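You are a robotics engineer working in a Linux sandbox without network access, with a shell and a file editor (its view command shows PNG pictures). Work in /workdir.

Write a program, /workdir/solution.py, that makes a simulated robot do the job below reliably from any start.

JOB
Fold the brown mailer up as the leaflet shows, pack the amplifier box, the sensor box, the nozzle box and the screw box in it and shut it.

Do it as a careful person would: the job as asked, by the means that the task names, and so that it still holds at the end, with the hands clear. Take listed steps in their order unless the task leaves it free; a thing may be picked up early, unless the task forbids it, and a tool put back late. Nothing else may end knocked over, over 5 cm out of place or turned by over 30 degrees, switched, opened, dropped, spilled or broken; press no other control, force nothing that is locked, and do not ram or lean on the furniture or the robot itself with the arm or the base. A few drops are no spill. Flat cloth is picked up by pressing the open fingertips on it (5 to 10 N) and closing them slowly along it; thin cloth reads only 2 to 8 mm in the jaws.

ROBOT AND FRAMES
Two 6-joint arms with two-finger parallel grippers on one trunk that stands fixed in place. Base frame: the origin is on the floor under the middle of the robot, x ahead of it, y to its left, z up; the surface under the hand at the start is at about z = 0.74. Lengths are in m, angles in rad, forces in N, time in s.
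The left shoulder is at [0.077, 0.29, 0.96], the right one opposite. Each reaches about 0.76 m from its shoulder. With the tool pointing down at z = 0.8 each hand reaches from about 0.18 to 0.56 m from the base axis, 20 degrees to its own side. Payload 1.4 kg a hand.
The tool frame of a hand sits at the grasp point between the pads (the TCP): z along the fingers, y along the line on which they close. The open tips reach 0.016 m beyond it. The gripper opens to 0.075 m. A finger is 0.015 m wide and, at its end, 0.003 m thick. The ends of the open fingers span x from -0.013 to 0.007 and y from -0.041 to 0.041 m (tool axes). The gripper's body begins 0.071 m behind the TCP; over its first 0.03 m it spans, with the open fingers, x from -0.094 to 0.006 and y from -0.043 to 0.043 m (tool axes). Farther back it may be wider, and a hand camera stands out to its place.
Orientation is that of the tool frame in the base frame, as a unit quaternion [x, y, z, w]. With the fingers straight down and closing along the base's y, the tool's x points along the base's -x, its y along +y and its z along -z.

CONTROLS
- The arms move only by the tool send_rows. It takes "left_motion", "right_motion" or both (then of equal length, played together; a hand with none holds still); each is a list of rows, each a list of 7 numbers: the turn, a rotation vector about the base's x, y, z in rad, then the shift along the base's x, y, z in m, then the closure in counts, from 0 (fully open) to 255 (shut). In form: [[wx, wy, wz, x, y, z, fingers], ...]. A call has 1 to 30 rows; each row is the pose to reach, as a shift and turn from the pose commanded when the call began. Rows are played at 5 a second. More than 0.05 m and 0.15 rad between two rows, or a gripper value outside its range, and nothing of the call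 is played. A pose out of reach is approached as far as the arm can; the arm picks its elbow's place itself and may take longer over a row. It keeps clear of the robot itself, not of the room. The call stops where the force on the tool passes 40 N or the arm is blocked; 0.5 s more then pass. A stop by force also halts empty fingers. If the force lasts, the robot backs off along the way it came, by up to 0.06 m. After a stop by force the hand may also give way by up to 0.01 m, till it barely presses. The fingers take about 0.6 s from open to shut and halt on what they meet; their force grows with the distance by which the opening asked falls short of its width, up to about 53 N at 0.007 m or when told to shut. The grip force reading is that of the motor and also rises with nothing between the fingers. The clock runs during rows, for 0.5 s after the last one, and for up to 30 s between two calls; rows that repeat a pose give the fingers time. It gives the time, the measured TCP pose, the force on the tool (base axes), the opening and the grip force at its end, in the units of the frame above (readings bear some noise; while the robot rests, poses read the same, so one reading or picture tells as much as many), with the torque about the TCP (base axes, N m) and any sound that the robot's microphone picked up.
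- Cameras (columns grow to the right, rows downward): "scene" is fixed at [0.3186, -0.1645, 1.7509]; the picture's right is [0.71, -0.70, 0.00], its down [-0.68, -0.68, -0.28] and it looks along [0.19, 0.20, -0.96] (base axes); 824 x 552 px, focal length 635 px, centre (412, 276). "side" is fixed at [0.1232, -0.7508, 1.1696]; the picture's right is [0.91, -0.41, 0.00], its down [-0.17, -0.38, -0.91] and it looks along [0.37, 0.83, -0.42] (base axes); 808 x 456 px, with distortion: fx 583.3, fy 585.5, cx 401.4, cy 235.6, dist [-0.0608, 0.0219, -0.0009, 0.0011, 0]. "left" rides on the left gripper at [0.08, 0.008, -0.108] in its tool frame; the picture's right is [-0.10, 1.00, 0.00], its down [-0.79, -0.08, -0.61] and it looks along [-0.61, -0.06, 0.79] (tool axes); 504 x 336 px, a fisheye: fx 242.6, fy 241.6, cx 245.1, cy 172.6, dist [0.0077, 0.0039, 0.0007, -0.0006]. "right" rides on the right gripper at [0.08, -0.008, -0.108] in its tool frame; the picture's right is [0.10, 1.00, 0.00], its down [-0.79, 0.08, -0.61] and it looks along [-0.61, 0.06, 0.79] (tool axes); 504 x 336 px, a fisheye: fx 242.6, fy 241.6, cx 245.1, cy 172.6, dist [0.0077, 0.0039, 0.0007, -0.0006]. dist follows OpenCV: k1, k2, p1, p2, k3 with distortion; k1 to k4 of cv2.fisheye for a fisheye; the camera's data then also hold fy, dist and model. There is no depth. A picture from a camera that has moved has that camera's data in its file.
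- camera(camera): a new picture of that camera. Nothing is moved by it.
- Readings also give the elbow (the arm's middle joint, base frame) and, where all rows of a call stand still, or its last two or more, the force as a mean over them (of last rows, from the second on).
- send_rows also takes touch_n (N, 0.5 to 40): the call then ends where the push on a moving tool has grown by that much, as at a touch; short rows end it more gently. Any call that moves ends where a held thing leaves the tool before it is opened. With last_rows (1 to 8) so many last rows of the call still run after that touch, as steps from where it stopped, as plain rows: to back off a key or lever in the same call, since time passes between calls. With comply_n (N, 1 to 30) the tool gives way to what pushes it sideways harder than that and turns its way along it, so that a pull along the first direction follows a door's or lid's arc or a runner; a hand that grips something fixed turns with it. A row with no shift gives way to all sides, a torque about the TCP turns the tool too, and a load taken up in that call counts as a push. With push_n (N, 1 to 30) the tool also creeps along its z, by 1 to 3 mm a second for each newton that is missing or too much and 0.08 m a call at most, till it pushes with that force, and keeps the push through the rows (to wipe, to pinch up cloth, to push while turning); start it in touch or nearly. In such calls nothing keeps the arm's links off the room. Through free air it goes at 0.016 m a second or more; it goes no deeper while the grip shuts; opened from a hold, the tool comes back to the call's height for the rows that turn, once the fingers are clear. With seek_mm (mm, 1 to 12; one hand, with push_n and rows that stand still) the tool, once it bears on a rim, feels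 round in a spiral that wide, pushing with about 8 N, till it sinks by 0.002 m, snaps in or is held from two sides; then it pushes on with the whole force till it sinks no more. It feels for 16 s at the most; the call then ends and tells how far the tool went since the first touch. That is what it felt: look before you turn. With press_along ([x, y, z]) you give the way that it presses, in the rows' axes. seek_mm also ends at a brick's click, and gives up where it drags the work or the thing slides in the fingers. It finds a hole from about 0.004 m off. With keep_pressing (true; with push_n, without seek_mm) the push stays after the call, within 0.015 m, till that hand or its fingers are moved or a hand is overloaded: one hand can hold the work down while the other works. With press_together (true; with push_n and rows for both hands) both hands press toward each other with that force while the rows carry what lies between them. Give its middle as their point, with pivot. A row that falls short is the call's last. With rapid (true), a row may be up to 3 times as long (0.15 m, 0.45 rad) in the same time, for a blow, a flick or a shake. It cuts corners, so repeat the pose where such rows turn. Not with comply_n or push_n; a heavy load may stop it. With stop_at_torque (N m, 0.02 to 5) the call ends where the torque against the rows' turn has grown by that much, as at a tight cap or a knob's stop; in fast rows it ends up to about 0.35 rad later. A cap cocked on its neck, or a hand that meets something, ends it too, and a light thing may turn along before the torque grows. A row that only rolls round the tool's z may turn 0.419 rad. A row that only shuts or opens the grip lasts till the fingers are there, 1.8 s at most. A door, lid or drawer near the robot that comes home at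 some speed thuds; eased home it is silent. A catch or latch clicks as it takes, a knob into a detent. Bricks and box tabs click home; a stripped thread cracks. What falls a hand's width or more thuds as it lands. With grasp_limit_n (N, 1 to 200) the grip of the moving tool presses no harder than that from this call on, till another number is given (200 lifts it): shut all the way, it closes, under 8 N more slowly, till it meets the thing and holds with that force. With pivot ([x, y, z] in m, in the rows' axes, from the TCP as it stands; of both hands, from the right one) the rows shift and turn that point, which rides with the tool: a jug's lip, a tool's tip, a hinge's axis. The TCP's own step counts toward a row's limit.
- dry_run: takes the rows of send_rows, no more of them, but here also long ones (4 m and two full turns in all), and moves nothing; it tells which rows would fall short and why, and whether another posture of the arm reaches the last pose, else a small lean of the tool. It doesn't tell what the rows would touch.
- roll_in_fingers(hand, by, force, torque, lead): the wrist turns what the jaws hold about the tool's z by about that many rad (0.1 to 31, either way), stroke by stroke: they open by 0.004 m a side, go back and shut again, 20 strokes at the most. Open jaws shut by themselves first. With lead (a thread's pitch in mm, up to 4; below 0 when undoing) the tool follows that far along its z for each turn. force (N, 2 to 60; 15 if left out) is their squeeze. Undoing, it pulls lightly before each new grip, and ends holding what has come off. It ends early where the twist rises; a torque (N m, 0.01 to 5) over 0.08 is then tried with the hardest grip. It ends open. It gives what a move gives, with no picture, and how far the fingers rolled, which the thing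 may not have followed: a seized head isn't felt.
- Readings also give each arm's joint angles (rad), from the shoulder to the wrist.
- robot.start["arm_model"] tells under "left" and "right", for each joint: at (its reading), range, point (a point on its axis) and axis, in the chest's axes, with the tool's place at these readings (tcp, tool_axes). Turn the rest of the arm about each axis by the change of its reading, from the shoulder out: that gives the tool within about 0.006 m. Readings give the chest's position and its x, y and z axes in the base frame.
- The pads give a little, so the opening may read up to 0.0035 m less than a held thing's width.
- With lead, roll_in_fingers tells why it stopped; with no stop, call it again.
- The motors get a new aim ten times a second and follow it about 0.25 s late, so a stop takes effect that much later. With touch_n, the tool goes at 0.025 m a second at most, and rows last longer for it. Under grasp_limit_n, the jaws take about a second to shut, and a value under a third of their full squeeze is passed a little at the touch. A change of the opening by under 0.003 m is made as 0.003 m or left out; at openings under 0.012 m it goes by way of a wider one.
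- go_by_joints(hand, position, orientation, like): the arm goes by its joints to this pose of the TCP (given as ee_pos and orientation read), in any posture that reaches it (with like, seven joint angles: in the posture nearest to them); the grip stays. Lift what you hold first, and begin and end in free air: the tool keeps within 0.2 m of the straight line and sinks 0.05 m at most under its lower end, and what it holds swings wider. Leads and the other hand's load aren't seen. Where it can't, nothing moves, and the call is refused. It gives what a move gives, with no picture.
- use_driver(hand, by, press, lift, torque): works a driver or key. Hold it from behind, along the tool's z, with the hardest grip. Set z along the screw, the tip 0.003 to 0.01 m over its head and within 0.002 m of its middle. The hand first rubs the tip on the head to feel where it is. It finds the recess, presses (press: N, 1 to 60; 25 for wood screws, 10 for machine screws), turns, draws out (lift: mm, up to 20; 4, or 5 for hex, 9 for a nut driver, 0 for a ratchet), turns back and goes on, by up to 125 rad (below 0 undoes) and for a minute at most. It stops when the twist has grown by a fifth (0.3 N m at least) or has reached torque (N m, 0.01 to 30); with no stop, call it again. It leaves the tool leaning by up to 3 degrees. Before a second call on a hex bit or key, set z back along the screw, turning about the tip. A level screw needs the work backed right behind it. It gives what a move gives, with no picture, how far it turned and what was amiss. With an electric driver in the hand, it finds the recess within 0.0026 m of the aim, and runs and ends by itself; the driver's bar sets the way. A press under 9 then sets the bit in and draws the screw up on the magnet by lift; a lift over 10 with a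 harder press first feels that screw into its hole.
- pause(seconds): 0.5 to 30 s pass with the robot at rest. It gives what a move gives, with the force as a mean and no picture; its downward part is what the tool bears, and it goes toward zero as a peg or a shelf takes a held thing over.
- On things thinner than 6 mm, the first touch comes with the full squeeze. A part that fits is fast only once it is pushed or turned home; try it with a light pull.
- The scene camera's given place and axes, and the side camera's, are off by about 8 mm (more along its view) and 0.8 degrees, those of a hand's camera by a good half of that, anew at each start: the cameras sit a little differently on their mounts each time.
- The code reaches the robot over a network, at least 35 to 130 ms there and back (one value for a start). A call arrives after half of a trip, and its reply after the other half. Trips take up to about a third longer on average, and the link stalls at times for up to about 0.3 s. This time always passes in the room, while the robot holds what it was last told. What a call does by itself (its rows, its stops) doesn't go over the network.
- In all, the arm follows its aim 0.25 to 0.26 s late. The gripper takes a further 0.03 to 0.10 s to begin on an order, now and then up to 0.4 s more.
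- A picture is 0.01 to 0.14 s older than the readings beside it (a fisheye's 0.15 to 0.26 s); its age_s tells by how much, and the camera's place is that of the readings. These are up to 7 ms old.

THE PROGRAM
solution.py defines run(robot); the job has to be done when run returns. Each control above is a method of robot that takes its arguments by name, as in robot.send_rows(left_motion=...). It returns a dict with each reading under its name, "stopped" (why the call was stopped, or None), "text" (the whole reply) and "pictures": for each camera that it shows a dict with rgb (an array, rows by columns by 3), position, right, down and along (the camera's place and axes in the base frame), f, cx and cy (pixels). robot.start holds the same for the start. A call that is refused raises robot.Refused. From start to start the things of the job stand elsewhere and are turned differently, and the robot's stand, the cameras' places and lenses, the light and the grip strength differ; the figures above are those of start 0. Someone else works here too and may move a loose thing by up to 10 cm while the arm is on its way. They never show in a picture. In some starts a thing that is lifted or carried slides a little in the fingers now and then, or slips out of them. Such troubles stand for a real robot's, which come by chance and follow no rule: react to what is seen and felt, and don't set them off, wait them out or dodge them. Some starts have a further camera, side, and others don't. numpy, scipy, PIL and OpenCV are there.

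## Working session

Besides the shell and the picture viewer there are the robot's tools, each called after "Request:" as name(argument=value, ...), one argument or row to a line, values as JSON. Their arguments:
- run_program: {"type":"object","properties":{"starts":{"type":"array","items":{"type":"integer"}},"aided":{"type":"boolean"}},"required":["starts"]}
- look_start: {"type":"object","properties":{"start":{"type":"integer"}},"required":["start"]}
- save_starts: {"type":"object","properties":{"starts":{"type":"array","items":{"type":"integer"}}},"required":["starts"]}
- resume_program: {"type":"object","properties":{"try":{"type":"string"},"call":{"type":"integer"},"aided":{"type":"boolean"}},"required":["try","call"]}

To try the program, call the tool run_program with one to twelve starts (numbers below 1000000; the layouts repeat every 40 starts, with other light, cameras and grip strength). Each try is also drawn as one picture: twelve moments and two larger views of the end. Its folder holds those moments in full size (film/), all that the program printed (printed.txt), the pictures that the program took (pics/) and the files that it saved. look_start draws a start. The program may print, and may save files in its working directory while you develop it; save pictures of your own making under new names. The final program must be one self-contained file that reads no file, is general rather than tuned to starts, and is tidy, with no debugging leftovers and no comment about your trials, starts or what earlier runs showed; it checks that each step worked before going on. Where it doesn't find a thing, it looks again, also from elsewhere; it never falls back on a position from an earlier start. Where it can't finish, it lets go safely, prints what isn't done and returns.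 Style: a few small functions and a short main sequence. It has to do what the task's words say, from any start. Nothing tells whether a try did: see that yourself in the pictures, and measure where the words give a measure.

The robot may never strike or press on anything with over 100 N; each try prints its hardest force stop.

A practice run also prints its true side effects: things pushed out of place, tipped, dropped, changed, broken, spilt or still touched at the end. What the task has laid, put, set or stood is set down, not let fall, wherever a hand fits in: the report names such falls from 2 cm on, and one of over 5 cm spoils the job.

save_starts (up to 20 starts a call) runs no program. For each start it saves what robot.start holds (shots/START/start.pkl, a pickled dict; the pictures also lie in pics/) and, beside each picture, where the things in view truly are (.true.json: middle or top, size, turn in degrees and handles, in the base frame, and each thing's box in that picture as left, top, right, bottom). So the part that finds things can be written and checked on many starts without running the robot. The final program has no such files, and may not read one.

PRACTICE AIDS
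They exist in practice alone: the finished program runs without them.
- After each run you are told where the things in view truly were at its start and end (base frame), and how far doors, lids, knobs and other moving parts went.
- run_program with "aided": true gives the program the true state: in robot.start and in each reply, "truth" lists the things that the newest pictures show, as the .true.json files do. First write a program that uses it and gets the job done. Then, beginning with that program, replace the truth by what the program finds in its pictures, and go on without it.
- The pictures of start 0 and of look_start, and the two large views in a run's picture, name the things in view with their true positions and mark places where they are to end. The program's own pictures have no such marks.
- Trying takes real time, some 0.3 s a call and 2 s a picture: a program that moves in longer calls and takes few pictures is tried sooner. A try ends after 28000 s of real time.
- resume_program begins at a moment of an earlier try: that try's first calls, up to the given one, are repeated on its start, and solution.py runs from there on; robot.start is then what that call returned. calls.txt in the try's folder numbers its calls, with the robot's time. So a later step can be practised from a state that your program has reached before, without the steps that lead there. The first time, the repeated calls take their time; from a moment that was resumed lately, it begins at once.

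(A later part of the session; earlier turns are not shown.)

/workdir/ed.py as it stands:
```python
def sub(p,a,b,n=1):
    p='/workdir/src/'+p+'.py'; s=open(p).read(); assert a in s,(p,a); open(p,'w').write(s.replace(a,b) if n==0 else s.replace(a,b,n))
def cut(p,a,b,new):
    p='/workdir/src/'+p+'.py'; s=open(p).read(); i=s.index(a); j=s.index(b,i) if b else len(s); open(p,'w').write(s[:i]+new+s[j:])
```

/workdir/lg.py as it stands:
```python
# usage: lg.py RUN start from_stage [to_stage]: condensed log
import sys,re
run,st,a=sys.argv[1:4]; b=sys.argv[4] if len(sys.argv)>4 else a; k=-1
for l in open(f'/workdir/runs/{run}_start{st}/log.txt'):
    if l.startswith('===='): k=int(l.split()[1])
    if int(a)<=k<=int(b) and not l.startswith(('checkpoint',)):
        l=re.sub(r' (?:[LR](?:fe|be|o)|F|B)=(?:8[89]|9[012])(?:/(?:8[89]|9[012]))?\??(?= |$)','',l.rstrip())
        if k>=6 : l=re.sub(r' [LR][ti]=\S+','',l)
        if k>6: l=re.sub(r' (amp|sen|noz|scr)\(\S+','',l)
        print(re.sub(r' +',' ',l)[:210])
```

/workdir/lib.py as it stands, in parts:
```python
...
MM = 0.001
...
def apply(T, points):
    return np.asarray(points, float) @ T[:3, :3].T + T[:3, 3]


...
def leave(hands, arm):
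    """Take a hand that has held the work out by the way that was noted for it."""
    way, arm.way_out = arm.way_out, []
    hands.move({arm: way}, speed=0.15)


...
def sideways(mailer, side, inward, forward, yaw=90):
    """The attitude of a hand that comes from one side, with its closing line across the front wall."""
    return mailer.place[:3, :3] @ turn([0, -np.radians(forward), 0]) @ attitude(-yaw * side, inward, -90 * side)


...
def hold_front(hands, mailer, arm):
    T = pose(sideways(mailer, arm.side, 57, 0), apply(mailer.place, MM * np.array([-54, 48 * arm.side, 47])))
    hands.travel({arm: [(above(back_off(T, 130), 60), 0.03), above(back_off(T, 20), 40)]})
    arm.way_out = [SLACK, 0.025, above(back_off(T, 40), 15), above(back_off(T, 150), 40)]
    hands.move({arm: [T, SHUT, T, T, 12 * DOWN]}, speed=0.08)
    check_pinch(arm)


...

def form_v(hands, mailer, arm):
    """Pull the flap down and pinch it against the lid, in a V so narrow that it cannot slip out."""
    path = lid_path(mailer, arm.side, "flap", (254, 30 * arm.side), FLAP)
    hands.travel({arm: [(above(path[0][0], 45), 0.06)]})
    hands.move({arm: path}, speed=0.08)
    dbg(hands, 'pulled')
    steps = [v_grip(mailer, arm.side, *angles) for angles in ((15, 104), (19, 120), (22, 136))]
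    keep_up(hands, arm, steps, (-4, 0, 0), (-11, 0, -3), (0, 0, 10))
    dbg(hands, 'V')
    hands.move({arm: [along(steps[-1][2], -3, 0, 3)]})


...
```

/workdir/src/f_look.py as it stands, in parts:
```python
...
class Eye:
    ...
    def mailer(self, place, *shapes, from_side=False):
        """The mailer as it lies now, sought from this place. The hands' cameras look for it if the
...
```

```bash
cd /workdir; cat src/b_arm.py src/d_calib.py | head -460
```

```text
# ---------------------------------------------------------------- arms

JOINTS = [0, 1, 3, 4, 5, 6]
ELBOW, LEAST_BEND = 2, 0.38
STIFFNESS = np.array([78.0, 75, 65, 11, 11, 10])
SLACK = np.zeros(3)
OUT_OF_REACH = "out of reach"
TO_TIP = pose(p=[0, 0, TIP])
FINGERTIPS, PALM = np.zeros(3), MM * np.array([6, 0, -87])
CUBE = np.array(list(product((-1, 1), repeat=3)))
HAND = [MM * np.array([(x, side * y, z) for x, y, z in corners for side in (1, -1)]) for corners in (
    [(-10, 45, 4), (10, 45, 4), (-105, 55, -65), (15, 55, -65), (-105, 55, -130), (15, 55, -130)],
    [(0, 28, -105), (108, 28, -105), (0, 28, -165), (108, 28, -165)],
    [(x, 60, z) for x in (-125, 35) for z in (-120, -225)])]


class Arm:
    """One arm: its kinematics, what is known of its errors, and what it was last told."""

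    def __init__(self, name, start):
        model, chest = start["arm_model"][name], np.array(start["chest position"])
        self.name, self.side = name, SIDES[name]
        self.home = np.array(model["at"])[JOINTS]
        self.limits = np.array(model["range"])[JOINTS]
        self.limits[ELBOW, 0] = LEAST_BEND
        self.points = np.array(model["point"])[JOINTS] + chest
        self.axes = np.array([unit(model["axis"][j]) for j in JOINTS])
        self.tool = pose(square(np.transpose(model["tool_axes"])), model["tcp"] + chest) @ TO_TIP
        self.offset, self.base = np.zeros(6), np.eye(4)
        self.friction = np.radians([0.2, 0.78, 0.45, 0.4, 0.45, 0.35])
        self.mount = self.lens = None
        self.lost, self.lapsed, self.bearing, self.way_out = True, False, FINGERTIPS, []
        self.read(start)
        self.opening = self.width
        self.rebase()

    def read(self, reply):
        n = self.name
        self.reading = pose(Rotation.from_quat(reply[n + "_orientation"]).as_matrix(),
                            reply[n + "_ee_pos"]) @ TO_TIP
        self.joints = self.invert(self.reading, np.array(reply[n + "_joint angles"])[JOINTS], -np.inf, np.inf)[0]
        self.width, self.grip = reply[n + "_gripper_width"], reply[n + "_finger_force"]
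        self.force = np.array(reply.get(n + "_mean force", reply[n + "_force"]))

    def rebase(self):
        """Take the place where the arm is for the one it was told to go to."""
        self.aim, self.lead, self.push = self.reading, np.zeros(6), SLACK
        self.goal_joints = self.joints + self.offset
        self.goal = self.true_pose()

    def state(self):
        return self.goal, self.opening, self.push

    def chain(self, q):
        """The tips' pose, and each joint's axis and a point on it."""
        R, t, axes, points = np.eye(3), np.zeros(3), [], []
        for axis, point, angle in zip(self.axes, self.points, q - self.home):
            axes.append(R @ axis)
            points.append(R @ point + t)
            r = turn(axis * angle)
            t, R = t + R @ (point - r @ point), R @ r
        return pose(R, t) @ self.tool, np.array(axes), np.array(points)

    def forward(self, q):
        return self.base @ self.chain(q)[0]

    def true_pose(self):
        return self.forward(self.joints + self.offset)

    def solids(self):
        """Convex bodies that hold the arm as it stands."""
        tips, _, points = self.chain(self.joints + self.offset)
        joints = points[1:5, None] + 0.045 * CUBE
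        links = [np.r_[a, b] for a, b in zip(joints, joints[1:])]
        return [apply(self.base, solid) for solid in links + [apply(tips, part) for part in HAND]]

    def solve(self, T, *seeds):
        """Joint angles for a true pose, and by how much they miss it."""
        low, high = (self.limits + self.offset[:, None] + [0.02, -0.02]).T
        best = None, np.inf
        for q in seeds or (self.goal_joints, self.home):
            if best[1] > MM:
                found = self.invert(inverse(self.base) @ T, q, low, high)
                best = found if found[1] < 0.8 * best[1] else best
        return best

    def invert(self, T, q, low, high):
        for _ in range(40):
            now, axes, points = self.chain(q)
            error = np.r_[T[:3, 3] - now[:3, 3], 0.1 * turn_of(T[:3, :3] @ now[:3, :3].T)]
            if np.linalg.norm(error) < 5e-5:
                break
            J = np.r_[np.cross(axes, now[:3, 3] - points).T, 0.1 * axes.T]
            for _ in range(2):
                step = J.T @ np.linalg.solve(J @ J.T + 2e-5 * np.eye(6), error)
                J = J * ~(((q <= low) & (step < 0)) | ((q >= high) & (step > 0)))
            new = np.clip(q + step * min(1, 0.4 / (np.abs(step).max() + 1e-9)), low, high)
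            if np.abs(new - q).max() < 1e-4:
                break
            q = new
        return q, np.linalg.norm(error)

    def order(self, q, push=SLACK):
        """The pose to command so that the soft joints come to q and the tips push as asked."""
        self.lead = np.clip(self.lead + 3 * (q - self.goal_joints), -self.friction, self.friction)
        self.goal_joints, self.push = q, push
        tips, axes, points = self.chain(q)
        told = q - self.offset + self.lead + np.cross(axes, apply(tips, self.bearing) - points) @ push / STIFFNESS
        return self.chain(np.clip(told, *(self.limits + [0.004, -0.004]).T))[0]


def row_between(start, T, opening):
    shift = (T @ inverse(TO_TIP))[:3, 3] - (start @ inverse(TO_TIP))[:3, 3]
    counts = np.clip(255 * (1 - opening / OPEN), 0, 255)
    return [*map(float, turn_of(T[:3, :3] @ start[:3, :3].T)), *map(float, shift), float(counts)]


class Hands:
    """Moves both arms along paths of true poses."""

    def __init__(self, robot):
        self.robot = robot
        self.left, self.right = (Arm(name, robot.start) for name in SIDES)
        self.both = self.left, self.right
        self.clicks = 0

    def other(self, arm):
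        return self.right if arm is self.left else self.left

    def call(self, control, **arguments):
        try:
            reply = getattr(self.robot, control)(**arguments)
        except self.robot.Refused as refusal:
            raise Failed(str(refusal)) from refusal
        for arm in self.both:
            arm.read(reply)
        self.clicks += reply["text"].count("click")
        return reply

    def pause(self, seconds=0.5):
        self.call("pause", seconds=seconds)

    def picture(self, name):
        return self.robot.camera(camera=name)["pictures"][name]

    def jump(self, arm, T):
        """Go to a pose by the joints; this also makes the commanded pose known."""
        q, _ = arm.solve(T)
        aim = arm.order(q)
        tcp = aim @ inverse(TO_TIP)
        reply = self.call("go_by_joints", hand=arm.name, position=tcp[:3, 3].tolist(),
                          orientation=Rotation.from_matrix(tcp[:3, :3]).as_quat().tolist(),
                          like=np.insert(q - arm.offset, 2, 0).tolist())
        arm.aim, arm.goal, arm.lost = aim, T, bool(reply["stopped"])
        if arm.lost:
            arm.rebase()
            raise Stopped(reply["stopped"])

    def travel(self, paths, speed=0.2, **options):
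        """Move briskly through free air, by the joints where the straight way is barred.
        An arm whose commanded pose was lost at a stop gets it anew."""
        ends = {arm: reduce(waypoint, path, arm.state()) for arm, path in paths.items()}
        try:
            self.move(paths, speed=speed, spin=0.7, **options)
        except OutOfReach:
            for arm, (T, _, _) in ends.items():
                self.jump(arm, T)
            self.move({arm: [end] for arm, end in ends.items()}, **options)
        for arm in paths:
            if arm.lost:
                self.jump(arm, arm.goal)

    def move(self, paths, speed=0.12, spin=0.55, **options):
        """paths maps arms to lists of waypoints. A waypoint is a pose, an opening, a push, or a
        tuple of such; what it leaves out stays. The arms pass their waypoints together."""
        steps = {arm: [] for arm in paths}
        last = {arm: arm.state() for arm in paths}
        for i in range(max(map(len, paths.values()))):
            ahead, count = {}, 1
            for arm, path in paths.items():
                ahead[arm] = waypoint(last[arm], path[i]) if i < len(path) else last[arm]
                (A, a, f), (B, b, g) = last[arm], ahead[arm]
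                distance, angle = gap(A, B)
                count = max(count, 5 * distance / speed, 5 * angle / spin, abs(b - a) / 0.02,
                            np.linalg.norm(g - f) / 4)
            count = int(np.ceil(count - 1e-6))
            for arm in paths:
                (A, a, f), (B, b, g) = last[arm], ahead[arm]
                steps[arm] += [(between(A, B, t), a + (b - a) * t, f + (g - f) * t)
                               for t in np.arange(1, count + 1) / count]
            last = ahead
        self.play(steps, **options)

    def play(self, steps, carrying=False, **options):
        """Send the steps as rows. An idle arm that lost its push at a stop gets it back. A mere jolt
        stops a hand that presses down hard, so the rows go on after two such stops."""
        rows = [{arm: (arm.order(arm.solve(T)[0], push), opening) for arm, (T, opening, push) in zip(steps, step)}
                for step in zip(*steps.values())]
        for arm in steps:
            arm.goal, arm.lapsed = steps[arm][-1][0], False
        jolts = 0
        while rows:
            held = {arm: (arm.order(arm.goal_joints, arm.push), arm.opening) for arm in self.both if arm.lapsed}
            rows = [held | row for row in rows]
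            rows = short_rows([{arm: (arm.aim, arm.opening) for arm in rows[0]}] + rows)
            batch = rows[:30]
            reply = self.call("send_rows", **options, **{
                arm.name + "_motion": [row_between(arm.aim, *row[arm]) for row in batch] for arm in batch[0]})
            stopped, short = reply["stopped"], reply["text"].partition(OUT_OF_REACH)[2]
            row = re.search(r"row (\d+)", stopped or short)
            done = min(int(row[1]), len(batch)) if row else len(batch)
            for arm, (aim, opening) in batch[done - 1].items():
                arm.aim, arm.opening, arm.lapsed = aim, opening, False
            for arm in self.both:
                if stopped or f"{arm.name} hand {OUT_OF_REACH}" in reply["text"]:
                    arm.aim, arm.lost, arm.lapsed = arm.reading, True, arm not in steps and arm.push.any()
            jolted = stopped and any(f"{arm.name} hand" in stopped and arm.push[2] < -10 for arm in self.both)
            jolts += bool(jolted)
            harmless = not stopped or jolted and jolts <= 2 or "left the tool" in stopped and not carrying
            if shortfall(short) > 0.015 or not harmless:
                for arm in steps:
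                    if arm.aim is arm.reading:
                        arm.rebase()
                    else:
                        arm.goal = arm.true_pose()
                raise Stopped(stopped) if stopped else OutOfReach("a pose is out of reach")
            rows = rows[done:] or rows[-1:] * bool(stopped)


def shortfall(text):
    miss = re.search(r"short by ([\d.]+) m and ([\d.]+) rad", text)
    return float(miss[1]) + 0.1 * float(miss[2]) if miss else np.inf if text else 0


def short_rows(rows):
    """The rows after the first, with more put in where the steps are too long."""
    out = []
    for last, row in zip(rows, rows[1:]):
        parts = max(int(np.ceil(max(d / 0.042, a / 0.14, 1e-6))) for d, a in (gap(last[arm][0], row[arm][0]) for arm in row))
        out += [{arm: (between(last[arm][0], T, k / parts), opening) for arm, (T, opening) in row.items()}
                for k in range(1, parts + 1)]
    return out


def waypoint(last, item):
    state = list(last)
    for part in item if isinstance(item, tuple) else (item,):
        state[(1, 2, 0)[np.ndim(part)]] = part
    return tuple(state)


# ---------------------------------------------------------------- calibration

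APEX = np.array([0.0045, 0.0025, 0.0])
ERROR_SIZES = np.repeat([0.008, 0.012, 0.045, 0.003, 0.014, 0.005, 0.001], [1, 2, 3, 3, 2, 3, 3])
# The hand's yaw, lean and its bearing, then its place from the blank's middle in mm.
LOOKS = [(75, 50, -90, 20, 260, 130), (60, 60, -90, -50, 240, 110), (85, 55, -60, -10, 180, 90),
         (70, 55, -60, -120, 60, 90), (50, 25, -30, -60, -80, 140), (55, 20, 0, 60, -60, 90),
         (75, 5, 90, 100, -60, 80), (-45, 20, 0, -110, -80, 140), (-90, 25, 0, 30, 120, 110),
         (-90, 25, -150, -10, 130, 100), (-45, 55, -90, 30, 110, 180), (-40, 20, -30, 80, 140, 90),
         (-30, 10, 60, 100, 190, 180), (-65, 50, -30, -80, 240, 170)]


def rest_pose(arm):
    return pose(attitude(), [0.16, 0.5 * arm.side, 0.95])


def park(hands, *arms):
    """Lift the hands and take them aside, out of the cameras' way."""
    arms = arms or hands.both
    hands.travel({arm: [at_least(arm.goal, 0.18), rest_pose(arm)] for arm in arms})


def leave(hands, arm):
    """Take a hand that has held the work out by the way that was noted for it."""
    way, arm.way_out = arm.way_out, []
    hands.move({arm: way}, speed=0.15)


def draw_back(hands):
    """Let go and take the hands out of the work along their fingers, the one that holds it down last."""
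    for arm in sorted(hands.both, key=lambda arm: len(arm.way_out)):
        arm.bearing = FINGERTIPS
        if arm.way_out:
            with suppress(Stopped):
                leave(hands, arm)
        elif arm.goal[2, 3] < TABLE + 0.3 and gap(arm.goal, rest_pose(arm))[0] > 0.1:
            opening = min(OPEN, arm.width + 0.02 * (arm.opening < arm.width - MM))
            for step in ((SLACK, opening), above(back_off(arm.goal, 70), 15)):
                with suppress(Stopped):
                    hands.move({arm: [step]}, grasp_limit_n=200)


def attempt(hands, step, *arguments):
    """Do a step and take the hands aside. Returns whether it went through."""
    try:
        step(hands, *arguments)
    except Failed as trouble:
        print('TROUBLE', step, repr(trouble)[:150])
        dbg(hands, 'trouble', ('scene',))
        draw_back(hands)
        return False
    finally:
        park(hands)
    return True


def find_apex(views, guess):
    """The pixel of a fingertip's point, which stays dark in all of a hand's pictures."""
    grey = np.median([v.grey for v in views], 0)
    column, row = np.int32(guess)
    patch = cv2.resize(grey[row - 16:row + 20, column - 16:column + 16], None, fx=8, fy=8,
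                       interpolation=cv2.INTER_CUBIC)
    dark = patch < (np.percentile(patch, 4) + np.percentile(patch, 70)) / 2
    _, labels, stats, _ = cv2.connectedComponentsWithStats(np.uint8(dark))
    rows, columns = np.nonzero(labels == 1 + stats[1:, cv2.CC_STAT_AREA].argmax())
    top = rows < rows.min() + 12
    return np.array([column - 16 + (columns[top].mean() + 0.5) / 8, row - 16 + rows.min() / 8])


def fit_lens(views, nominal):
    """The hand camera's true pose on the hand, from where it sees the open fingertips."""
    tips = np.array([APEX * [1, s, 1] + [0, s * OPEN / 2, 0] for s in (-1, 1)])
    seen = np.array([find_apex(views, p) for p in views[0].project(tips, nominal)])
    fit = least_squares(lambda x: np.r_[(views[0].project(tips, nudge(nominal, x)) - seen).ravel() / 0.3,
                                        x[:3] / 0.004, x[3:] / 0.003], np.zeros(6))
    return nudge(nominal, fit.x)


def reach_margin(arm, T):
    """How far the nearest joint stays from its stop; below zero out of reach or too near the robot's stand."""
    q, miss = arm.solve(T, arm.home)
    bulges = apply(T, MM * np.array([(98, 0, -150), (98, 0, -116), (-44, 0, -215), (-94, 0, -100)]))
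    if miss > MM or ((bulges[:, 0] < 0.195) & (bulges[:, 2] < 0.92)).any():
        return -1.0
    return min(np.min(q - arm.offset - arm.limits[:, 0]), np.min(arm.limits[:, 1] - q + arm.offset))


def look_poses(arm, blank):
    """Varied poses from which the hand's camera sees the blank."""
    for yaw, lean, toward, dx, dy, height in LOOKS:
        place = np.array([min(blank[0, 3], 0.42), blank[1, 3], TABLE]) + MM * np.array([dx, dy * arm.side, height])
        poses = (pose(attitude(yaw * arm.side, lean, toward * arm.side), place + back * np.array([-0.5, arm.side, 0]))
                 for back in np.arange(0, 0.13, 0.02))
        yield from islice((T for T in poses if reach_margin(arm, T) > 0.08), 1)


def survey(hands, arm, blank):
    """Look at the blank from many postures, and learn the joints' friction and the camera's place.
    Returns the joint readings and the view for each posture."""
    shots, lags = [], []
    friction, arm.friction = arm.friction, np.zeros(6)
    for T in look_poses(arm, blank):
        with suppress(Failed):
            hands.jump(arm, T)
            hands.pause()
            shots.append((arm.joints, View(hands.picture(arm.name))))
            lags.append(arm.goal_joints - arm.offset - arm.joints)
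            nominal = inverse(arm.reading) @ shots[-1][1].given
    if len(shots) < 4:
        raise Failed(f"the {arm.name} hand cannot look at the mailer")
    arm.friction = 0.9 * (friction + 2 * np.median(np.abs(lags), 0)) / 3
    arm.lens = arm.mount = fit_lens([view for _, view in shots], nominal)
    hands.jump(arm, rest_pose(arm))
    return shots


def sightings(arm, shots, blank):
    """The joint readings and the camera's pose in the blank's frame, for each view that shows it well."""
    found = []
    for joints, view in shots:
        camera = inverse(blank) @ arm.forward(joints + arm.offset) @ arm.lens
        camera, _ = fit_outline(view, camera, slide, 3, (30, 18))
        camera, agree = fit_outline(view, camera, nudge, 6, (14, 8, 4, 3, 2))
        if agree > 90:
            found.append((joints, camera))
    return found


def fit_arms(seen, blank):
    """Fit the blank's pose and both arms' errors to the sightings: the joints' offsets, a shift and
    a tilt of the shoulder, and the camera's seat. The shoulder makes up for most of the wrist's error."""
    def errors(arm, e):
        tilt = turn([*e[9:11], 0])
        base = pose(tilt, arm.points[1] - tilt @ arm.points[1] + e[6:9] + [0.235 * e[3], 0, 0])
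        return e[:6] + [0.45 * e[4], 0, 0, 0, 0, 0], base, pose(turn(e[11:14]), e[14:]) @ arm.mount

    def residuals(x):
        place = flat(*x[:3])
        out = [(x[:3] - start) / [0.012, 0.012, 0.014]]
        for arm, e in zip(seen, x[3:].reshape(2, -1)):
            offset, base, lens = errors(arm, e)
            out.append(e / ERROR_SIZES)
            for joints, camera in seen[arm]:
                hand, told = place @ camera @ inverse(lens), base @ arm.chain(joints + offset)[0]
                out += [(hand[:3, 3] - told[:3, 3]) / 0.0012, turn_of(hand[:3, :3] @ told[:3, :3].T) / 0.005]
        return np.concatenate(out)

    start = np.r_[blank[:2, 3], yaw_of(blank)]
    x = least_squares(residuals, np.r_[start, 0 * ERROR_SIZES, 0 * ERROR_SIZES], loss="soft_l1", f_scale=2).x
    for arm, e in zip(seen, x[3:].reshape(2, -1)):
        told = arm.goal_joints - arm.offset
        arm.offset, arm.base, arm.lens = errors(arm, e)
        arm.goal_joints = told + arm.offset
        arm.goal = arm.forward(arm.goal_joints)
    return flat(*x[:3])


def see_blank(hands):
    """A view from the scene camera and the flat blank's pose in it."""
    for back in (0, 0.04, 0.08):
        for arm in hands.both:
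            hands.jump(arm, shifted(rest_pose(arm), [-back, back * arm.side, 0]))
        scene = View(hands.picture("scene"))
        blank = find_blank(scene)
        if blank is not None:
            return scene, blank
    raise Failed("the flat mailer was not found")


def calibrate(hands):
    """Use the blank as a target to correct the arms and the scene camera.
    Returns the scene camera's view and the blank's pose."""
    _, blank = see_blank(hands)
    for _ in range(3):
        shots = {arm: survey(hands, arm, blank) for arm in hands.both}
        before, (scene, blank) = blank, see_blank(hands)
        if np.greater(gap(before, blank), [0.002, 0.01]).any():
            continue
        true_blank = blank
        for _ in range(3):
            seen = {arm: sightings(arm, shots[arm], true_blank) for arm in hands.both}
            true_blank = fit_arms(seen, blank)
        dbg_shots(hands, seen, shots, blank, true_blank)
        if min(map(len, seen.values())) >= 5:
            scene.T = true_blank @ fit_outline(scene, inverse(blank) @ scene.T, nudge, 6, (4, 3, 2))[0]
            return scene, true_blank
    raise Failed("the flat mailer was not seen well enough")
```

```bash
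cd /workdir; cat src/h_sides.py; sed -n 1,110p src/g_fold.py
```

```text
# ---------------------------------------------------------------- ears and side walls, lid away from the robot

def astride(mailer, side, inward, forward):
    """The attitude of a hand that comes from one side, with its closing line across the side wall."""
    return mailer.place[:3, :3] @ turn([-side * np.radians(inward), 0, 0]) @ attitude(0, forward, 0)


def aside(mailer, T, side, v=230, z=170):
    """A pose moved out to one side of the mailer and up."""
    u = apply(inverse(mailer.place), T[:3, 3])[0]
    return pose(T[:3, :3], apply(mailer.place, [u, side * v * MM, z * MM]))


def hold_floor(hands, mailer, arm, opening):
    """Press on the floor with spread fingers, which also keep the front and back wall from leaning in."""
    T = at(mailer.place, 0, 24 * arm.side, 4, -90 * arm.side, 40, -90 * arm.side)
    hands.travel({arm: [(aside(mailer, T, arm.side), SHUT), above(back_off(T, 60), 70), above(T, 25)]})
    arm.way_out = [SLACK, above(T, 8), 0.02, above(back_off(T, 60), 70), aside(mailer, T, arm.side)]
    hands.move({arm: [above(T, 18), opening, *landing(T), 15 * DOWN]}, speed=0.07)


EAR_ARCS = {"front ear": [(-70, 90, 35, 90), (-30, 90, 35, 90), (15, 90, 35, 90), (60, 90, 38, 90), (95, 90, 42, 90),
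                          (118, 90, 45, 85), (138, 90, 45, 80)],
            "back ear": [(-72, 0, 58, 90), (-30, 0, 58, 90), (15, 0, 58, 88), (60, 20, 56, 80), (95, 50, 54, 70),
                         (118, 72, 52, 63), (136, 82, 49, 59)]}


def fold_ear(hands, mailer, arm, name):
    side, ear = arm.side, (name, arm.side)
    end = 1 if name == "back ear" else -1
    path = [touch(mailer.bent({ear: angle}), ear, (74 * end, 129 * side),
                  mailer.place[:3, :3] @ attitude(-yaw * side, lean, -toward * side), 2 * (angle > -50))
            for angle, yaw, lean, toward in EAR_ARCS[name]]
    first, last = shifted(path[0][0], along(mailer.place, 0.014 * end, 0.004 * side, 0)), path[3][0]
    hands.move({arm: [(aside(mailer, first, side, 210, 110), SHUT), aside(mailer, first, side, 170, 40), first]}, speed=0.15)
    hands.move({arm: path}, speed=0.08)
    hands.pause(15)
    hands.move({arm: [(path[-2][0], SLACK), path[-3][0], last]}, speed=0.06)
    hands.move({arm: [aside(mailer, last, side, 150, 45), aside(mailer, last, side, 200, 110)]}, speed=0.15)


def fold_ears(hands, mailer, arm):
    mailer, holder = Mailer(mailer.place, {"front": 82, "back": 82}), hands.other(arm)
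    hold_floor(hands, mailer, holder, 0.071)
    for name in EAR_ARCS:
        fold_ear(hands, mailer, arm, name)
    leave(hands, holder)


def right_walls(hands, mailer, arm):
    """Push the front and the back wall up till their ears stand on the floor."""
    side = arm.side
    for wall, end, yaw, lean in (("front", -1, 90, 40), ("back", 1, 0, 68)):
        R = mailer.place[:3, :3] @ attitude(-yaw * side, lean, -90 * side)
        ready, near, home = (touch(mailer.bent({wall: angle}), wall, (90 * end, 76 * side), R, force)
                             for angle, force in ((45, 0), (75, 0), (94, 4)))
        first = shifted(ready[0], along(mailer.place, 0.005 * end, 0, 0.008))
        hands.move({arm: [(aside(mailer, first, side, 200, 110), SHUT), aside(mailer, first, side, 140, 50), first]}, speed=0.15)
        hands.move({arm: [near, home, home[0], (first, SLACK)]}, speed=0.05)
        hands.move({arm: [aside(mailer, first, side, 140, 50), aside(mailer, first, side, 200, 110)]}, speed=0.15)


def rolled(mailer, side, outer, bend):
    return mailer.bent({("outer", side): outer, ("top", side): bend / 2, ("inner", side): bend / 2})


def lift_path(mailer, side, top, squeeze):
    shapes = [rolled(mailer, side, a - min(0.3 * a, 8), 2 * min(0.3 * a, 8)) for a in (0, 4, 9, 15, 22, 30, 38, 46) if a <= top]
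    return edge_lift(astride(mailer, side, 9, 16), side, shapes, ("inner", side), (-8, side * 214.5),
                     mailer.point("floor", -8, side * 93, 1.5), squeeze, 0.045)


# The three creases' angles, how far from the last one the upper fingertip pushes, the opening,
# the hand's lean inward and forward, and the push.
HOOK = [(2, 0, 0, 66, 0, 52, 5, 0), (2, 0, 0, 40, 0, 54, 5, 0), (6, 0, 0, 18, 0, 56, 8, 0), (20, 3, 6, 18, 0, 58, 10, 2),
        (40, 5, 10, 18, 10, 58, 14, 2.5), (65, 5, 10, 18, 35, 58, 18, 3), (88, 8, 10, 18, 45, 58, 22, 4)]
TUCK = [(90, 25, 12, 18, 45, 56, 24, 8), (90, 50, 12, 18, 45, 48, 26, 8.5), (90, 75, 12, 18, 45, 35, 26, 9),
        (90, 95, 15, 19, 45, 22, 26, 9.5), (90, 92, 45, 24, 42, 8, 30, 5.5)]


def side_path(mailer, side, rows):
    path, inner = [], ("inner", side)
    for *angles, reach, opening, lean, forward, force in rows:
        shape = mailer.bent(dict(zip((("outer", side), ("top", side), inner), angles)))
        R = astride(mailer, side, lean, forward)
        tip = shape.point(inner, 0, side * (158 + reach))
        path.append((pose(R, tip + R[:, 1] * side * opening * MM / 2), opening * MM, force * shape.normal(inner)))
    return path


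def tuck_side(hands, mailer, arm):
    """Roll the side flap over the ears. If the front or back wall is in its way, the other hand spreads them."""
    path = side_path(mailer, arm.side, HOOK + TUCK)
    first = shifted(path[0][0], along(mailer.place, 0, 0.012 * arm.side, 0))
    hands.travel({arm: [(above(first, 40), SHUT), above(first, 12)]})
    hands.move({arm: path[:-2]}, speed=0.07)
    for spread in (0.04, 0.054, 0.064):
        hands.move({arm: [path[-3], *path[-3:]], hands.other(arm): [spread]}, speed=0.07)
        dbg(hands, 'tucked', (arm.name,))
        if tip_in(mailer, arm)[2] < 48:
            return
    raise Failed("the inner wall does not go in")


def seat_wall(hands, mailer, arm):
    """Pinch the double wall so lightly that it can still slide, and press on it with the palm
    till its tabs click into the floor."""
    def hand(u, z, forward):
        return pose(astride(mailer, arm.side, 0, forward), apply(mailer.place, MM * np.array([u, 90 * arm.side, z])))

    home, clicks = hand(42, 16, 52), hands.clicks
    hands.move({arm: [(hand(18, 32, 40), 0.042, SLACK), hand(42, 28, 52), hand(42, 19, 52)], hands.other(arm): [0.04]}, speed=0.05)
    arm.bearing = PALM
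    hands.move({arm: [0.006, SLACK, SLACK]})
    dbg(hands, 'pinched', (arm.name,))
    for opening in (8.3, 7.5, 8.8, 6.8, 8, 9.3, 6):
        hands.move({arm: [(home, 4 * DOWN), 0.014, home, opening * MM, home, home, 22 * DOWN, *[home] * 6]})
        dbg(hands, 'pressT %.1f' % opening, (arm.name,))
        hands.move({arm: [0.014, home]})
        if hands.clicks > clicks + 1:
            break
    dbg(hands, 'pressed', (arm.name,))
    hands.move({arm: [(hand(42, 20, 52), SLACK), 0.04, hand(10, 85, 40), aside(mailer, hand(0, 0, 30), arm.side)]})
    arm.bearing = FINGERTIPS


def roll_side(hands, mailer, arm, clicks):
    """Fold one side wall, unless its tabs have been heard since there were so many clicks."""
    if hands.clicks > clicks:
        return
    side, holder, seen, mailer = arm.side, hands.other(arm), mailer.angles, Mailer(mailer.place)
    hold_floor(hands, mailer, holder, 0.04)
    hands.move({holder: [along(mailer.place, 0, 4 * side, -17)]})
    if seen["outer", side] < 28:
        if seen["inner", -side] < 45:
            right_walls(hands, mailer, arm)
        for top, squeeze in ((38, 9.5), (46, 9)):
            follow(hands, {arm: lift_path(mailer, side, top, squeeze)})
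        dbg(hands, 'lifted', (arm.name,))
    tuck_side(hands, mailer, arm)
    seat_wall(hands, mailer, arm)
    leave(hands, holder)
    check(hands.clicks > clicks, "the tabs have not clicked in")
# ---------------------------------------------------------------- folding

DOWN = np.array([0, 0, -1.0])


def at(frame, x, y, z, yaw=0, lean=0, toward=0, pad=0.0):
    """A hand's pose in a frame, in mm and degrees. With pad, the place is that of the point so
    far along the closing line, as a rule one fingertip."""
    return frame @ pose(attitude(yaw, lean, toward), MM * np.array([x, y, z])) @ pose(p=[0, -pad * MM, 0])


def along(frame, *force):
    return frame[:3, :3] @ np.array(force, float)


def turned(frame, degrees):
    return frame @ pose(turn([0, 0, np.radians(degrees)]))


def above(T, height):
    return shifted(T, [0, 0, height * MM])


def at_least(T, height):
    """A pose, raised if it is less than this high over the table."""
    return shifted(T, [0, 0, max(0.0, TABLE + height - T[2, 3])])


def landing(T):
    """The last centimetre of a way down, in steps short enough for a soft touch."""
    return [above(T, height) for height in (14, 11, 8, 5, 2.5, 0)]


def edge_lift(R, side, shapes, panel, spot, hinge, squeeze, opening=OPEN):
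    """The path on which an open hand's outer pad bears on a flat panel's edge and carries it up.
    shapes are the mailers that it passes through."""
    def hand(shape, out=0.0):
        return pose(R, shape.point(panel, *spot) + out * MM * shape.outward(panel) - R[:, 1] * side * opening / 2)

    first, inward = shapes[0], -shapes[0].outward(panel)
    path = [(above(hand(first, 7), 50), opening), *landing(hand(first, 7)), 3 * DOWN,
            (hand(first), 0.6 * squeeze * inward + 3 * DOWN), (hand(first, -2), squeeze * inward + 2 * DOWN)]
    path += [(hand(shape, -2), squeeze * unit((hinge - shape.point(panel, *spot)) * [1, 1, 0.6]))
             for shape in shapes[1:]]
    return path + [SLACK, hand(shapes[3], 25)]


def follow(hands, paths, speed=0.07):
    """Go to the paths' beginnings briskly and follow them with care."""
    hands.travel({arm: path[:1] for arm, path in paths.items()})
    hands.move({arm: path[1:] for arm, path in paths.items()}, speed=speed)


def keep_up(hands, arm, steps, push, least, most):
    """Take the fingers through steps against a crease, each a pose, an opening and the pushed panel's frame.
    The joints are soft, so the push, counted in that frame, is adjusted till the fingers keep up."""
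    for T, opening, frame in steps:
        for _ in range(4):
            hands.move({arm: [(T, opening, along(frame, *push))]}, speed=0.07)
            lag = (T - arm.true_pose())[:3, 3] @ frame[:3, :3]
            print('   keep', np.array(push), lag / MM)
            push, before = np.clip(push + 180 * lag, least, most), push
            if np.linalg.norm(push - before) < 1:
                break
        check(lag[2] < 0.015, "the card does not give way")


def tip_in(mailer, arm):
    """Where the fingertips are in the mailer's frame, in mm."""
    return apply(inverse(mailer.place), arm.true_pose()[:3, 3]) / MM


def check_pinch(arm):
    check(0.001 < arm.width < 0.006, "the card is not between the fingers")


def press_path(T, push):
    return [(above(T, 70), SHUT), *landing(T), push]


def drag(hands, points, places, force=7):
    """Press each hand's shut fingers on a point of the mailer and take it through these places."""
    paths = {}
    for arm, point in points.items():
        R = attitude(-90 * arm.side, 20, -90 * arm.side)
        track = [pose(R, apply(place, np.r_[point, CARD + MM])) for place in places]
        down = np.array([0, 0, -force])
        paths[arm] = press_path(track[0], down)
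        paths[arm] += [(B, down + 0.55 * force * unit(B[:3, 3] - A[:3, 3])) for A, B in zip(track, track[1:])]
        paths[arm] += [track[-1], down, SLACK, above(track[-1], 70)]
    follow(hands, paths, 0.08)


SPOTS = MM * np.array([(u, side * v) for u, v in ((-83, 115), (83, 115), (0, 135), (0, 180), (175, 105), (240, 50))
                       for side in (1, -1)])


def stroke(hands, start, goal, near):
    """Drag the flat blank from one place toward another. The fingers hold best on small panels
    far from the middle."""
    places = [between(start, goal, t) for t in np.linspace(0, 1, 7)]
    tracks = np.array([apply(place, np.c_[SPOTS, np.zeros(len(SPOTS))]) for place in places])
    beyond = np.maximum(0, near - tracks[..., 0].min(0)) + np.maximum(0, tracks[..., 0].max(0) - 0.56)
    drag(hands, {arm: SPOTS[np.argmax((arm.side * tracks[..., 1]).min(0) - 10 * beyond)] for arm in hands.both}, places)


def touch(shape, panel, spot, R, force=0, drag=0):
    """A waypoint on which shut fingers push a panel on, sliding toward its crease if there is drag."""
    return pose(R, shape.point(panel, *spot)), force * (shape.normal(panel) - drag * shape.outward(panel))
```

```bash
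cd /workdir; cat > /tmp/p.py <<'E'
from ed import *
sub('j_close','''    leave(hands, holder)
    form_v(hands, mailer, arm)
''','''    form_v(hands, mailer, arm)
    leave(hands, holder)
''')
sub('j_close','sideways(mailer, arm.side, 57, 0), apply(mailer.place, MM * np.array([-54, 48 * arm.side, 47]))','sideways(mailer, arm.side, 61, 0), apply(mailer.place, MM * np.array([-54, 53 * arm.side, 51]))')
E
python3 /tmp/p.py; python3 lg.py 109 7 5 | grep -v keep | cut -c1-260 | head -50; ls runs/109_start7 | head -80
```

```text
==== 5 roll_sides t 596 real 1292
[255] lifted: flap=-2? lid=-23 Rbe=87? Rt=6 Ro=14 Ri=18 | ([0.41, -0.004, 0.741], 2.0, 0)
 left tip [-3.2 26.7 0.9] goal [ 0.1 28.8 4. ] F [ 1. 3.9 19.6] w 40.0 g 0.1 rot 0.6
[259] tucked: flap=-2? lid=-23? Rt=90 Ri=74 | ([0.41, -0.004, 0.741], 2.0, 0)
 left tip [-3.1 26.2 1.1] goal [ 0.1 28.8 4. ] F [-0.4 3.9 18.9] w 40.0 g 0.1 rot 0.7
 right tip [-10.8 -98.9 28.7] goal [ -0.4 -85. 40. ] F [-4.9 -1.7 2.6] w 42.1 g 0.8 rot 3.1
[262] pinched: flap=-2? lid=-23? Rt=68 Ri=112 | ([0.411, -0.004, 0.741], 2.0, 0)
 left tip [-3.9 26.4 1. ] goal [-0.9 28.8 4. ] F [ 0.4 3.5 19.2] w 40.0 g 0.0 rot 0.7
[264] pressT 8.3: flap=-2? lid=-23? B=91.3 Rt=78.5 Ro=90.3 Ri=101.8 F=91.3 | ([0.411, -0.004, 0.741], 2.0, 0)
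 left tip [-3.7 26.3 0.9] goal [-0.9 28.8 4. ] F [ 0.8 3.2 18.5] w 40.0 g 0.1 rot 0.7
 right tip [ 33.5 -90.1 9.5] goal [ 40.6 -85.3 16. ] F [-2.7 -1.6 26.2] w 9.1 g 19.2 rot 1.7
 TXT 265 ['heard: click, click']
[266] pressed: flap=-2? lid=-23? B=91.3 Rt=92.1 Ro=89.6 Ri=88.0 F=91.3 | ([0.411, -0.004, 0.741], 2.0, 0)
 left tip [-3.8 26.2 0.9] goal [-0.9 28.8 4. ] F [ 0.4 3.2 18.8] w 40.0 g 0.1 rot 0.7
 right tip [ 34.5 -88.8 10.2] goal [ 40.6 -85.3 16. ] F [-1.8 -0.8 24.9] w 14.1 g 0.6 rot 1.4
[270] SEE q0.98 [411.9 -3.1] 2.5 err [0.9 1.9] 0.5 B=94/91? lid=-26/-23? Rt=90/91? Ri=90/88?
[279] lifted: flap=-2? lid=-23? Lt=-1 Li=-1 Lo=1 Rt=91 Ri=88 | ([0.411, -0.004, 0.741], 2.0, 0)
 right tip [ -1.2 -24.3 3.6] goal [ 1.2 -23.2 4. ] F [-1.7 -3.7 21.1] w 40.0 g 0.2 rot 0.5
[283] tucked: flap=-2? lid=-23? Li=-1? Lfe=38 Rt=91 Ri=88 | ([0.411, -0.004, 0.741], 2.0, 0)
 left tip [-19.5 126.3 19.5] goal [ 0.1 90.6 40. ] F [-2.4 2.8 -0.2] w 42.1 g 0.1 rot 8.1
 right tip [ -1. -24.5 3.6] goal [ 1.2 -23.2 4. ] F [-0.9 -4.8 21.2] w 40.0 g 0.5 rot 0.5
[286] pinched: flap=-2? lid=-23? Li=-1? Lbe=84 Lfe=59 Rt=91 Ri=88 | ([0.411, -0.004, 0.741], 2.0, 0)
 right tip [ -1. -24.4 3.6] goal [ 1.2 -23.2 4. ] F [-1.1 -4.8 21.2] w 40.0 g 0.1 rot 0.5
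 STOP 287 send_rows stopped in row 4 (left hand): the held thing left the tool; the commanded p
[289] pressT 8.3: flap=-2? lid=-23? B=88.4 Li=-0.7? Lbe=79 Lfe=60 Rt=91.0 Ro=89.5 Ri=88.3 F=91.0? | ([0.411, -0.001, 0.741], 4.0, 0)
 left tip [36.4 98.2 -1.2] goal [45.1 86.7 16. ] F [ 1. -0.3 18.7] w 8.3 g 0.6 rot 2.8
 right tip [ -1.1 -25.8 3.2] goal [ 0.2 -26.2 4. ] F [ 3.4 -4.7 20. ] w 39.8 g 0.0 rot 0.4
[292] pressT 7.5: flap=-2? lid=-23? B=88.4 Li=-0.7? Lbe=81 Lfe=62 Rt=91.0 Ro=89.5 Ri=88.3 F=91.4 | ([0.411, -0.001, 0.741], 5.0, 0)
 left tip [39.2 94.7 0.4] goal [46.6 85.9 16. ] F [ 1.3 0.8 16.8] w 7.0 g 1.8 rot 2.1
 right tip [ -1.6 -25.5 3.3] goal [ -0.3 -26.2 4. ] F [ 3.3 -4.4 20.3] w 39.8 g 0.0 rot 0.3
[295] pressT 8.8: flap=-2? lid=-23? B=88.4 Li=-0.7? Lbe=81 Lfe=59 Rt=91.0 Ro=89.5 Ri=88.3 F=91.3 | ([0.411, -0.001, 0.741], 5.0, 0)
 left tip [38. 97.3 -0.7] goal [46.6 85.9 16. ] F [ 1. -0.5 17. ] w 8.2 g 1.5 rot 2.7
 right tip [ -1.5 -25.2 3.6] goal [ -0.3 -26.2 4. ] F [ 3.4 -4.4 20.4] w 39.8 g 0.1 rot 0.5
[298] pressT 6.8: flap=-2? lid=-23? B=88.5 Li=-0.7? Lbe=83 Lfe=59 Rt=91.0 Ro=89.5 Ri=88.3 F=91.3 | ([0.411, 0.0, 0.741], 5.0, 0)
 left tip [38.5 96.3 -1.2] goal [46.5 84.9 16. ] F [ 0.5 -1.1 17. ] w 6.6 g 0.6 rot 2.4
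 right tip [ -1.6 -26. 3.6] goal [ -0.4 -27.2 4. ] F [ 3.3 -4.3 20.1] w 39.8 g 0.0 rot 0.5
[301] pressT 8.0: flap=-2? lid=-23? B=88.5 Li=-0.7? Lbe=83 Lfe=61 Rt=91.0 Ro=89.5 Ri=88.3 F=91.4 | ([0.411, 0.0, 0.741], 5.0, 0)
 left tip [39.3 96.5 -0.4] goal [46.5 84.9 16. ] F [ 1.2 -1. 15.3] w 7.5 g 1.6 rot 2.6
 right tip [ -1.6 -25.8 3.6] goal [ -0.4 -27.2 4. ] F [ 3. -4.6 20.2] w 39.8 g 0.1 rot 0.5
[304] pressT 9.3: flap=-2? lid=-23? B=88.5 Li=-0.7? Lbe=83 Lfe=59 Rt=91.0 Ro=89.5 Ri=88.3 F=91.3 | ([0.411, 0.0, 0.741], 5.0, 0)
 left tip [39.5 96. 0.2] goal [46.5 84.9 16. ] F [ 0.1 0.7 16.2] w 9.3 g 0.6 rot 2.8
 right tip [ -1.6 -25.7 3.7] goal [ -0.4 -27.2 4. ] F [ 3. -4.5 20.1] w 39.8 g 0.1 rot 0.5
[307] pressT 6.0: flap=-2? lid=-23? B=88.4 Li=-0.7? Lbe=85 Lfe=59 Rt=90.9 Ro=89.5 Ri=88.4 F=91.3 | ([0.41, 0.0, 0.741], 5.0, 0)
 left tip [40.9 95.2 -0.2] goal [47.5 84.8 16. ] F [-0.2 -0.6 16.8] w 5.6 g 0.7 rot 2.6
 right tip [ -0.8 -25.5 3.5] goal [ 0.6 -27.3 4. ] F [ 3. -4.3 20.3] w 39.8 g 0.0 rot 0.5
[309] pressed: flap=-2? lid=-23? B=88.4 Li=-0.7? Lbe=85 Lfe=59 Rt=90.9 Ro=89.5 Ri=88.4 F=91.3 | ([0.41, 0.0, 0.741], 5.0, 0)
 left tip [40.7 97.9 -0.4] goal [47.5 84.8 16. ] F [-0.4 -0.7 16.7] w 13.7 g 0.5 rot 3.1
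 right tip [ -0.8 -25.4 3.5] goal [ 0.6 -27.3 4. ] F [ 2.7 -3.9 20.3] w 39.8 g 0.2 rot 0.5
TROUBLE <function roll_side at 0x7f93422f1bc0> Failed('the tabs have not clicked in')
[312] trouble: flap=-2? lid=-23? Lbe=85 Lfe=59 Rt=91 Ri=88 | ([0.409, -0.001, 0.741], 4.0, 0)
cal.pkl
calls.txt
ck_0.pkl
ck_1.pkl
ck_2.pkl
ck_3.pkl
ck_4.pkl
ck_5.pkl
film
film.png
log.txt
looks.pkl
pics
printed.txt
s108_scene.jpg
s126_side.jpg
s130_side.jpg
s142_side.jpg
s145_side.jpg
s149_side.jpg
s157_side.jpg
s160_side.jpg
s163_side.jpg
s176_side.jpg
s183_side.jpg
s195_side.jpg
s199_side.jpg
s254_right.jpg
s258_right.jpg
s261_right.jpg
s263_right.jpg
s265_right.jpg
s278_left.jpg
s282_left.jpg
s285_left.jpg
s288_left.jpg
s291_left.jpg
s294_left.jpg
s297_left.jpg
s300_left.jpg
s303_left.jpg
s306_left.jpg
s308_left.jpg
s311_scene.jpg
s328_left.jpg
s332_left.jpg
s335_left.jpg
s337_left.jpg
s340_left.jpg
s343_left.jpg
s346_left.jpg
s349_left.jpg
s352_left.jpg
s355_left.jpg
s357_left.jpg
s360_scene.jpg
s375_left.jpg
s379_left.jpg
s382_left.jpg
s384_left.jpg
s387_left.jpg
s390_left.jpg
s393_left.jpg
s396_left.jpg
s399_left.jpg
s402_left.jpg
s404_left.jpg
s407_scene.jpg
s422_left.jpg
s426_left.jpg
s429_left.jpg
s431_left.jpg
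s434_left.jpg
s437_left.jpg
s440_left.jpg
s443_left.jpg
s446_left.jpg
s449_left.jpg
s451_left.jpg
s454_scene.jpg
```

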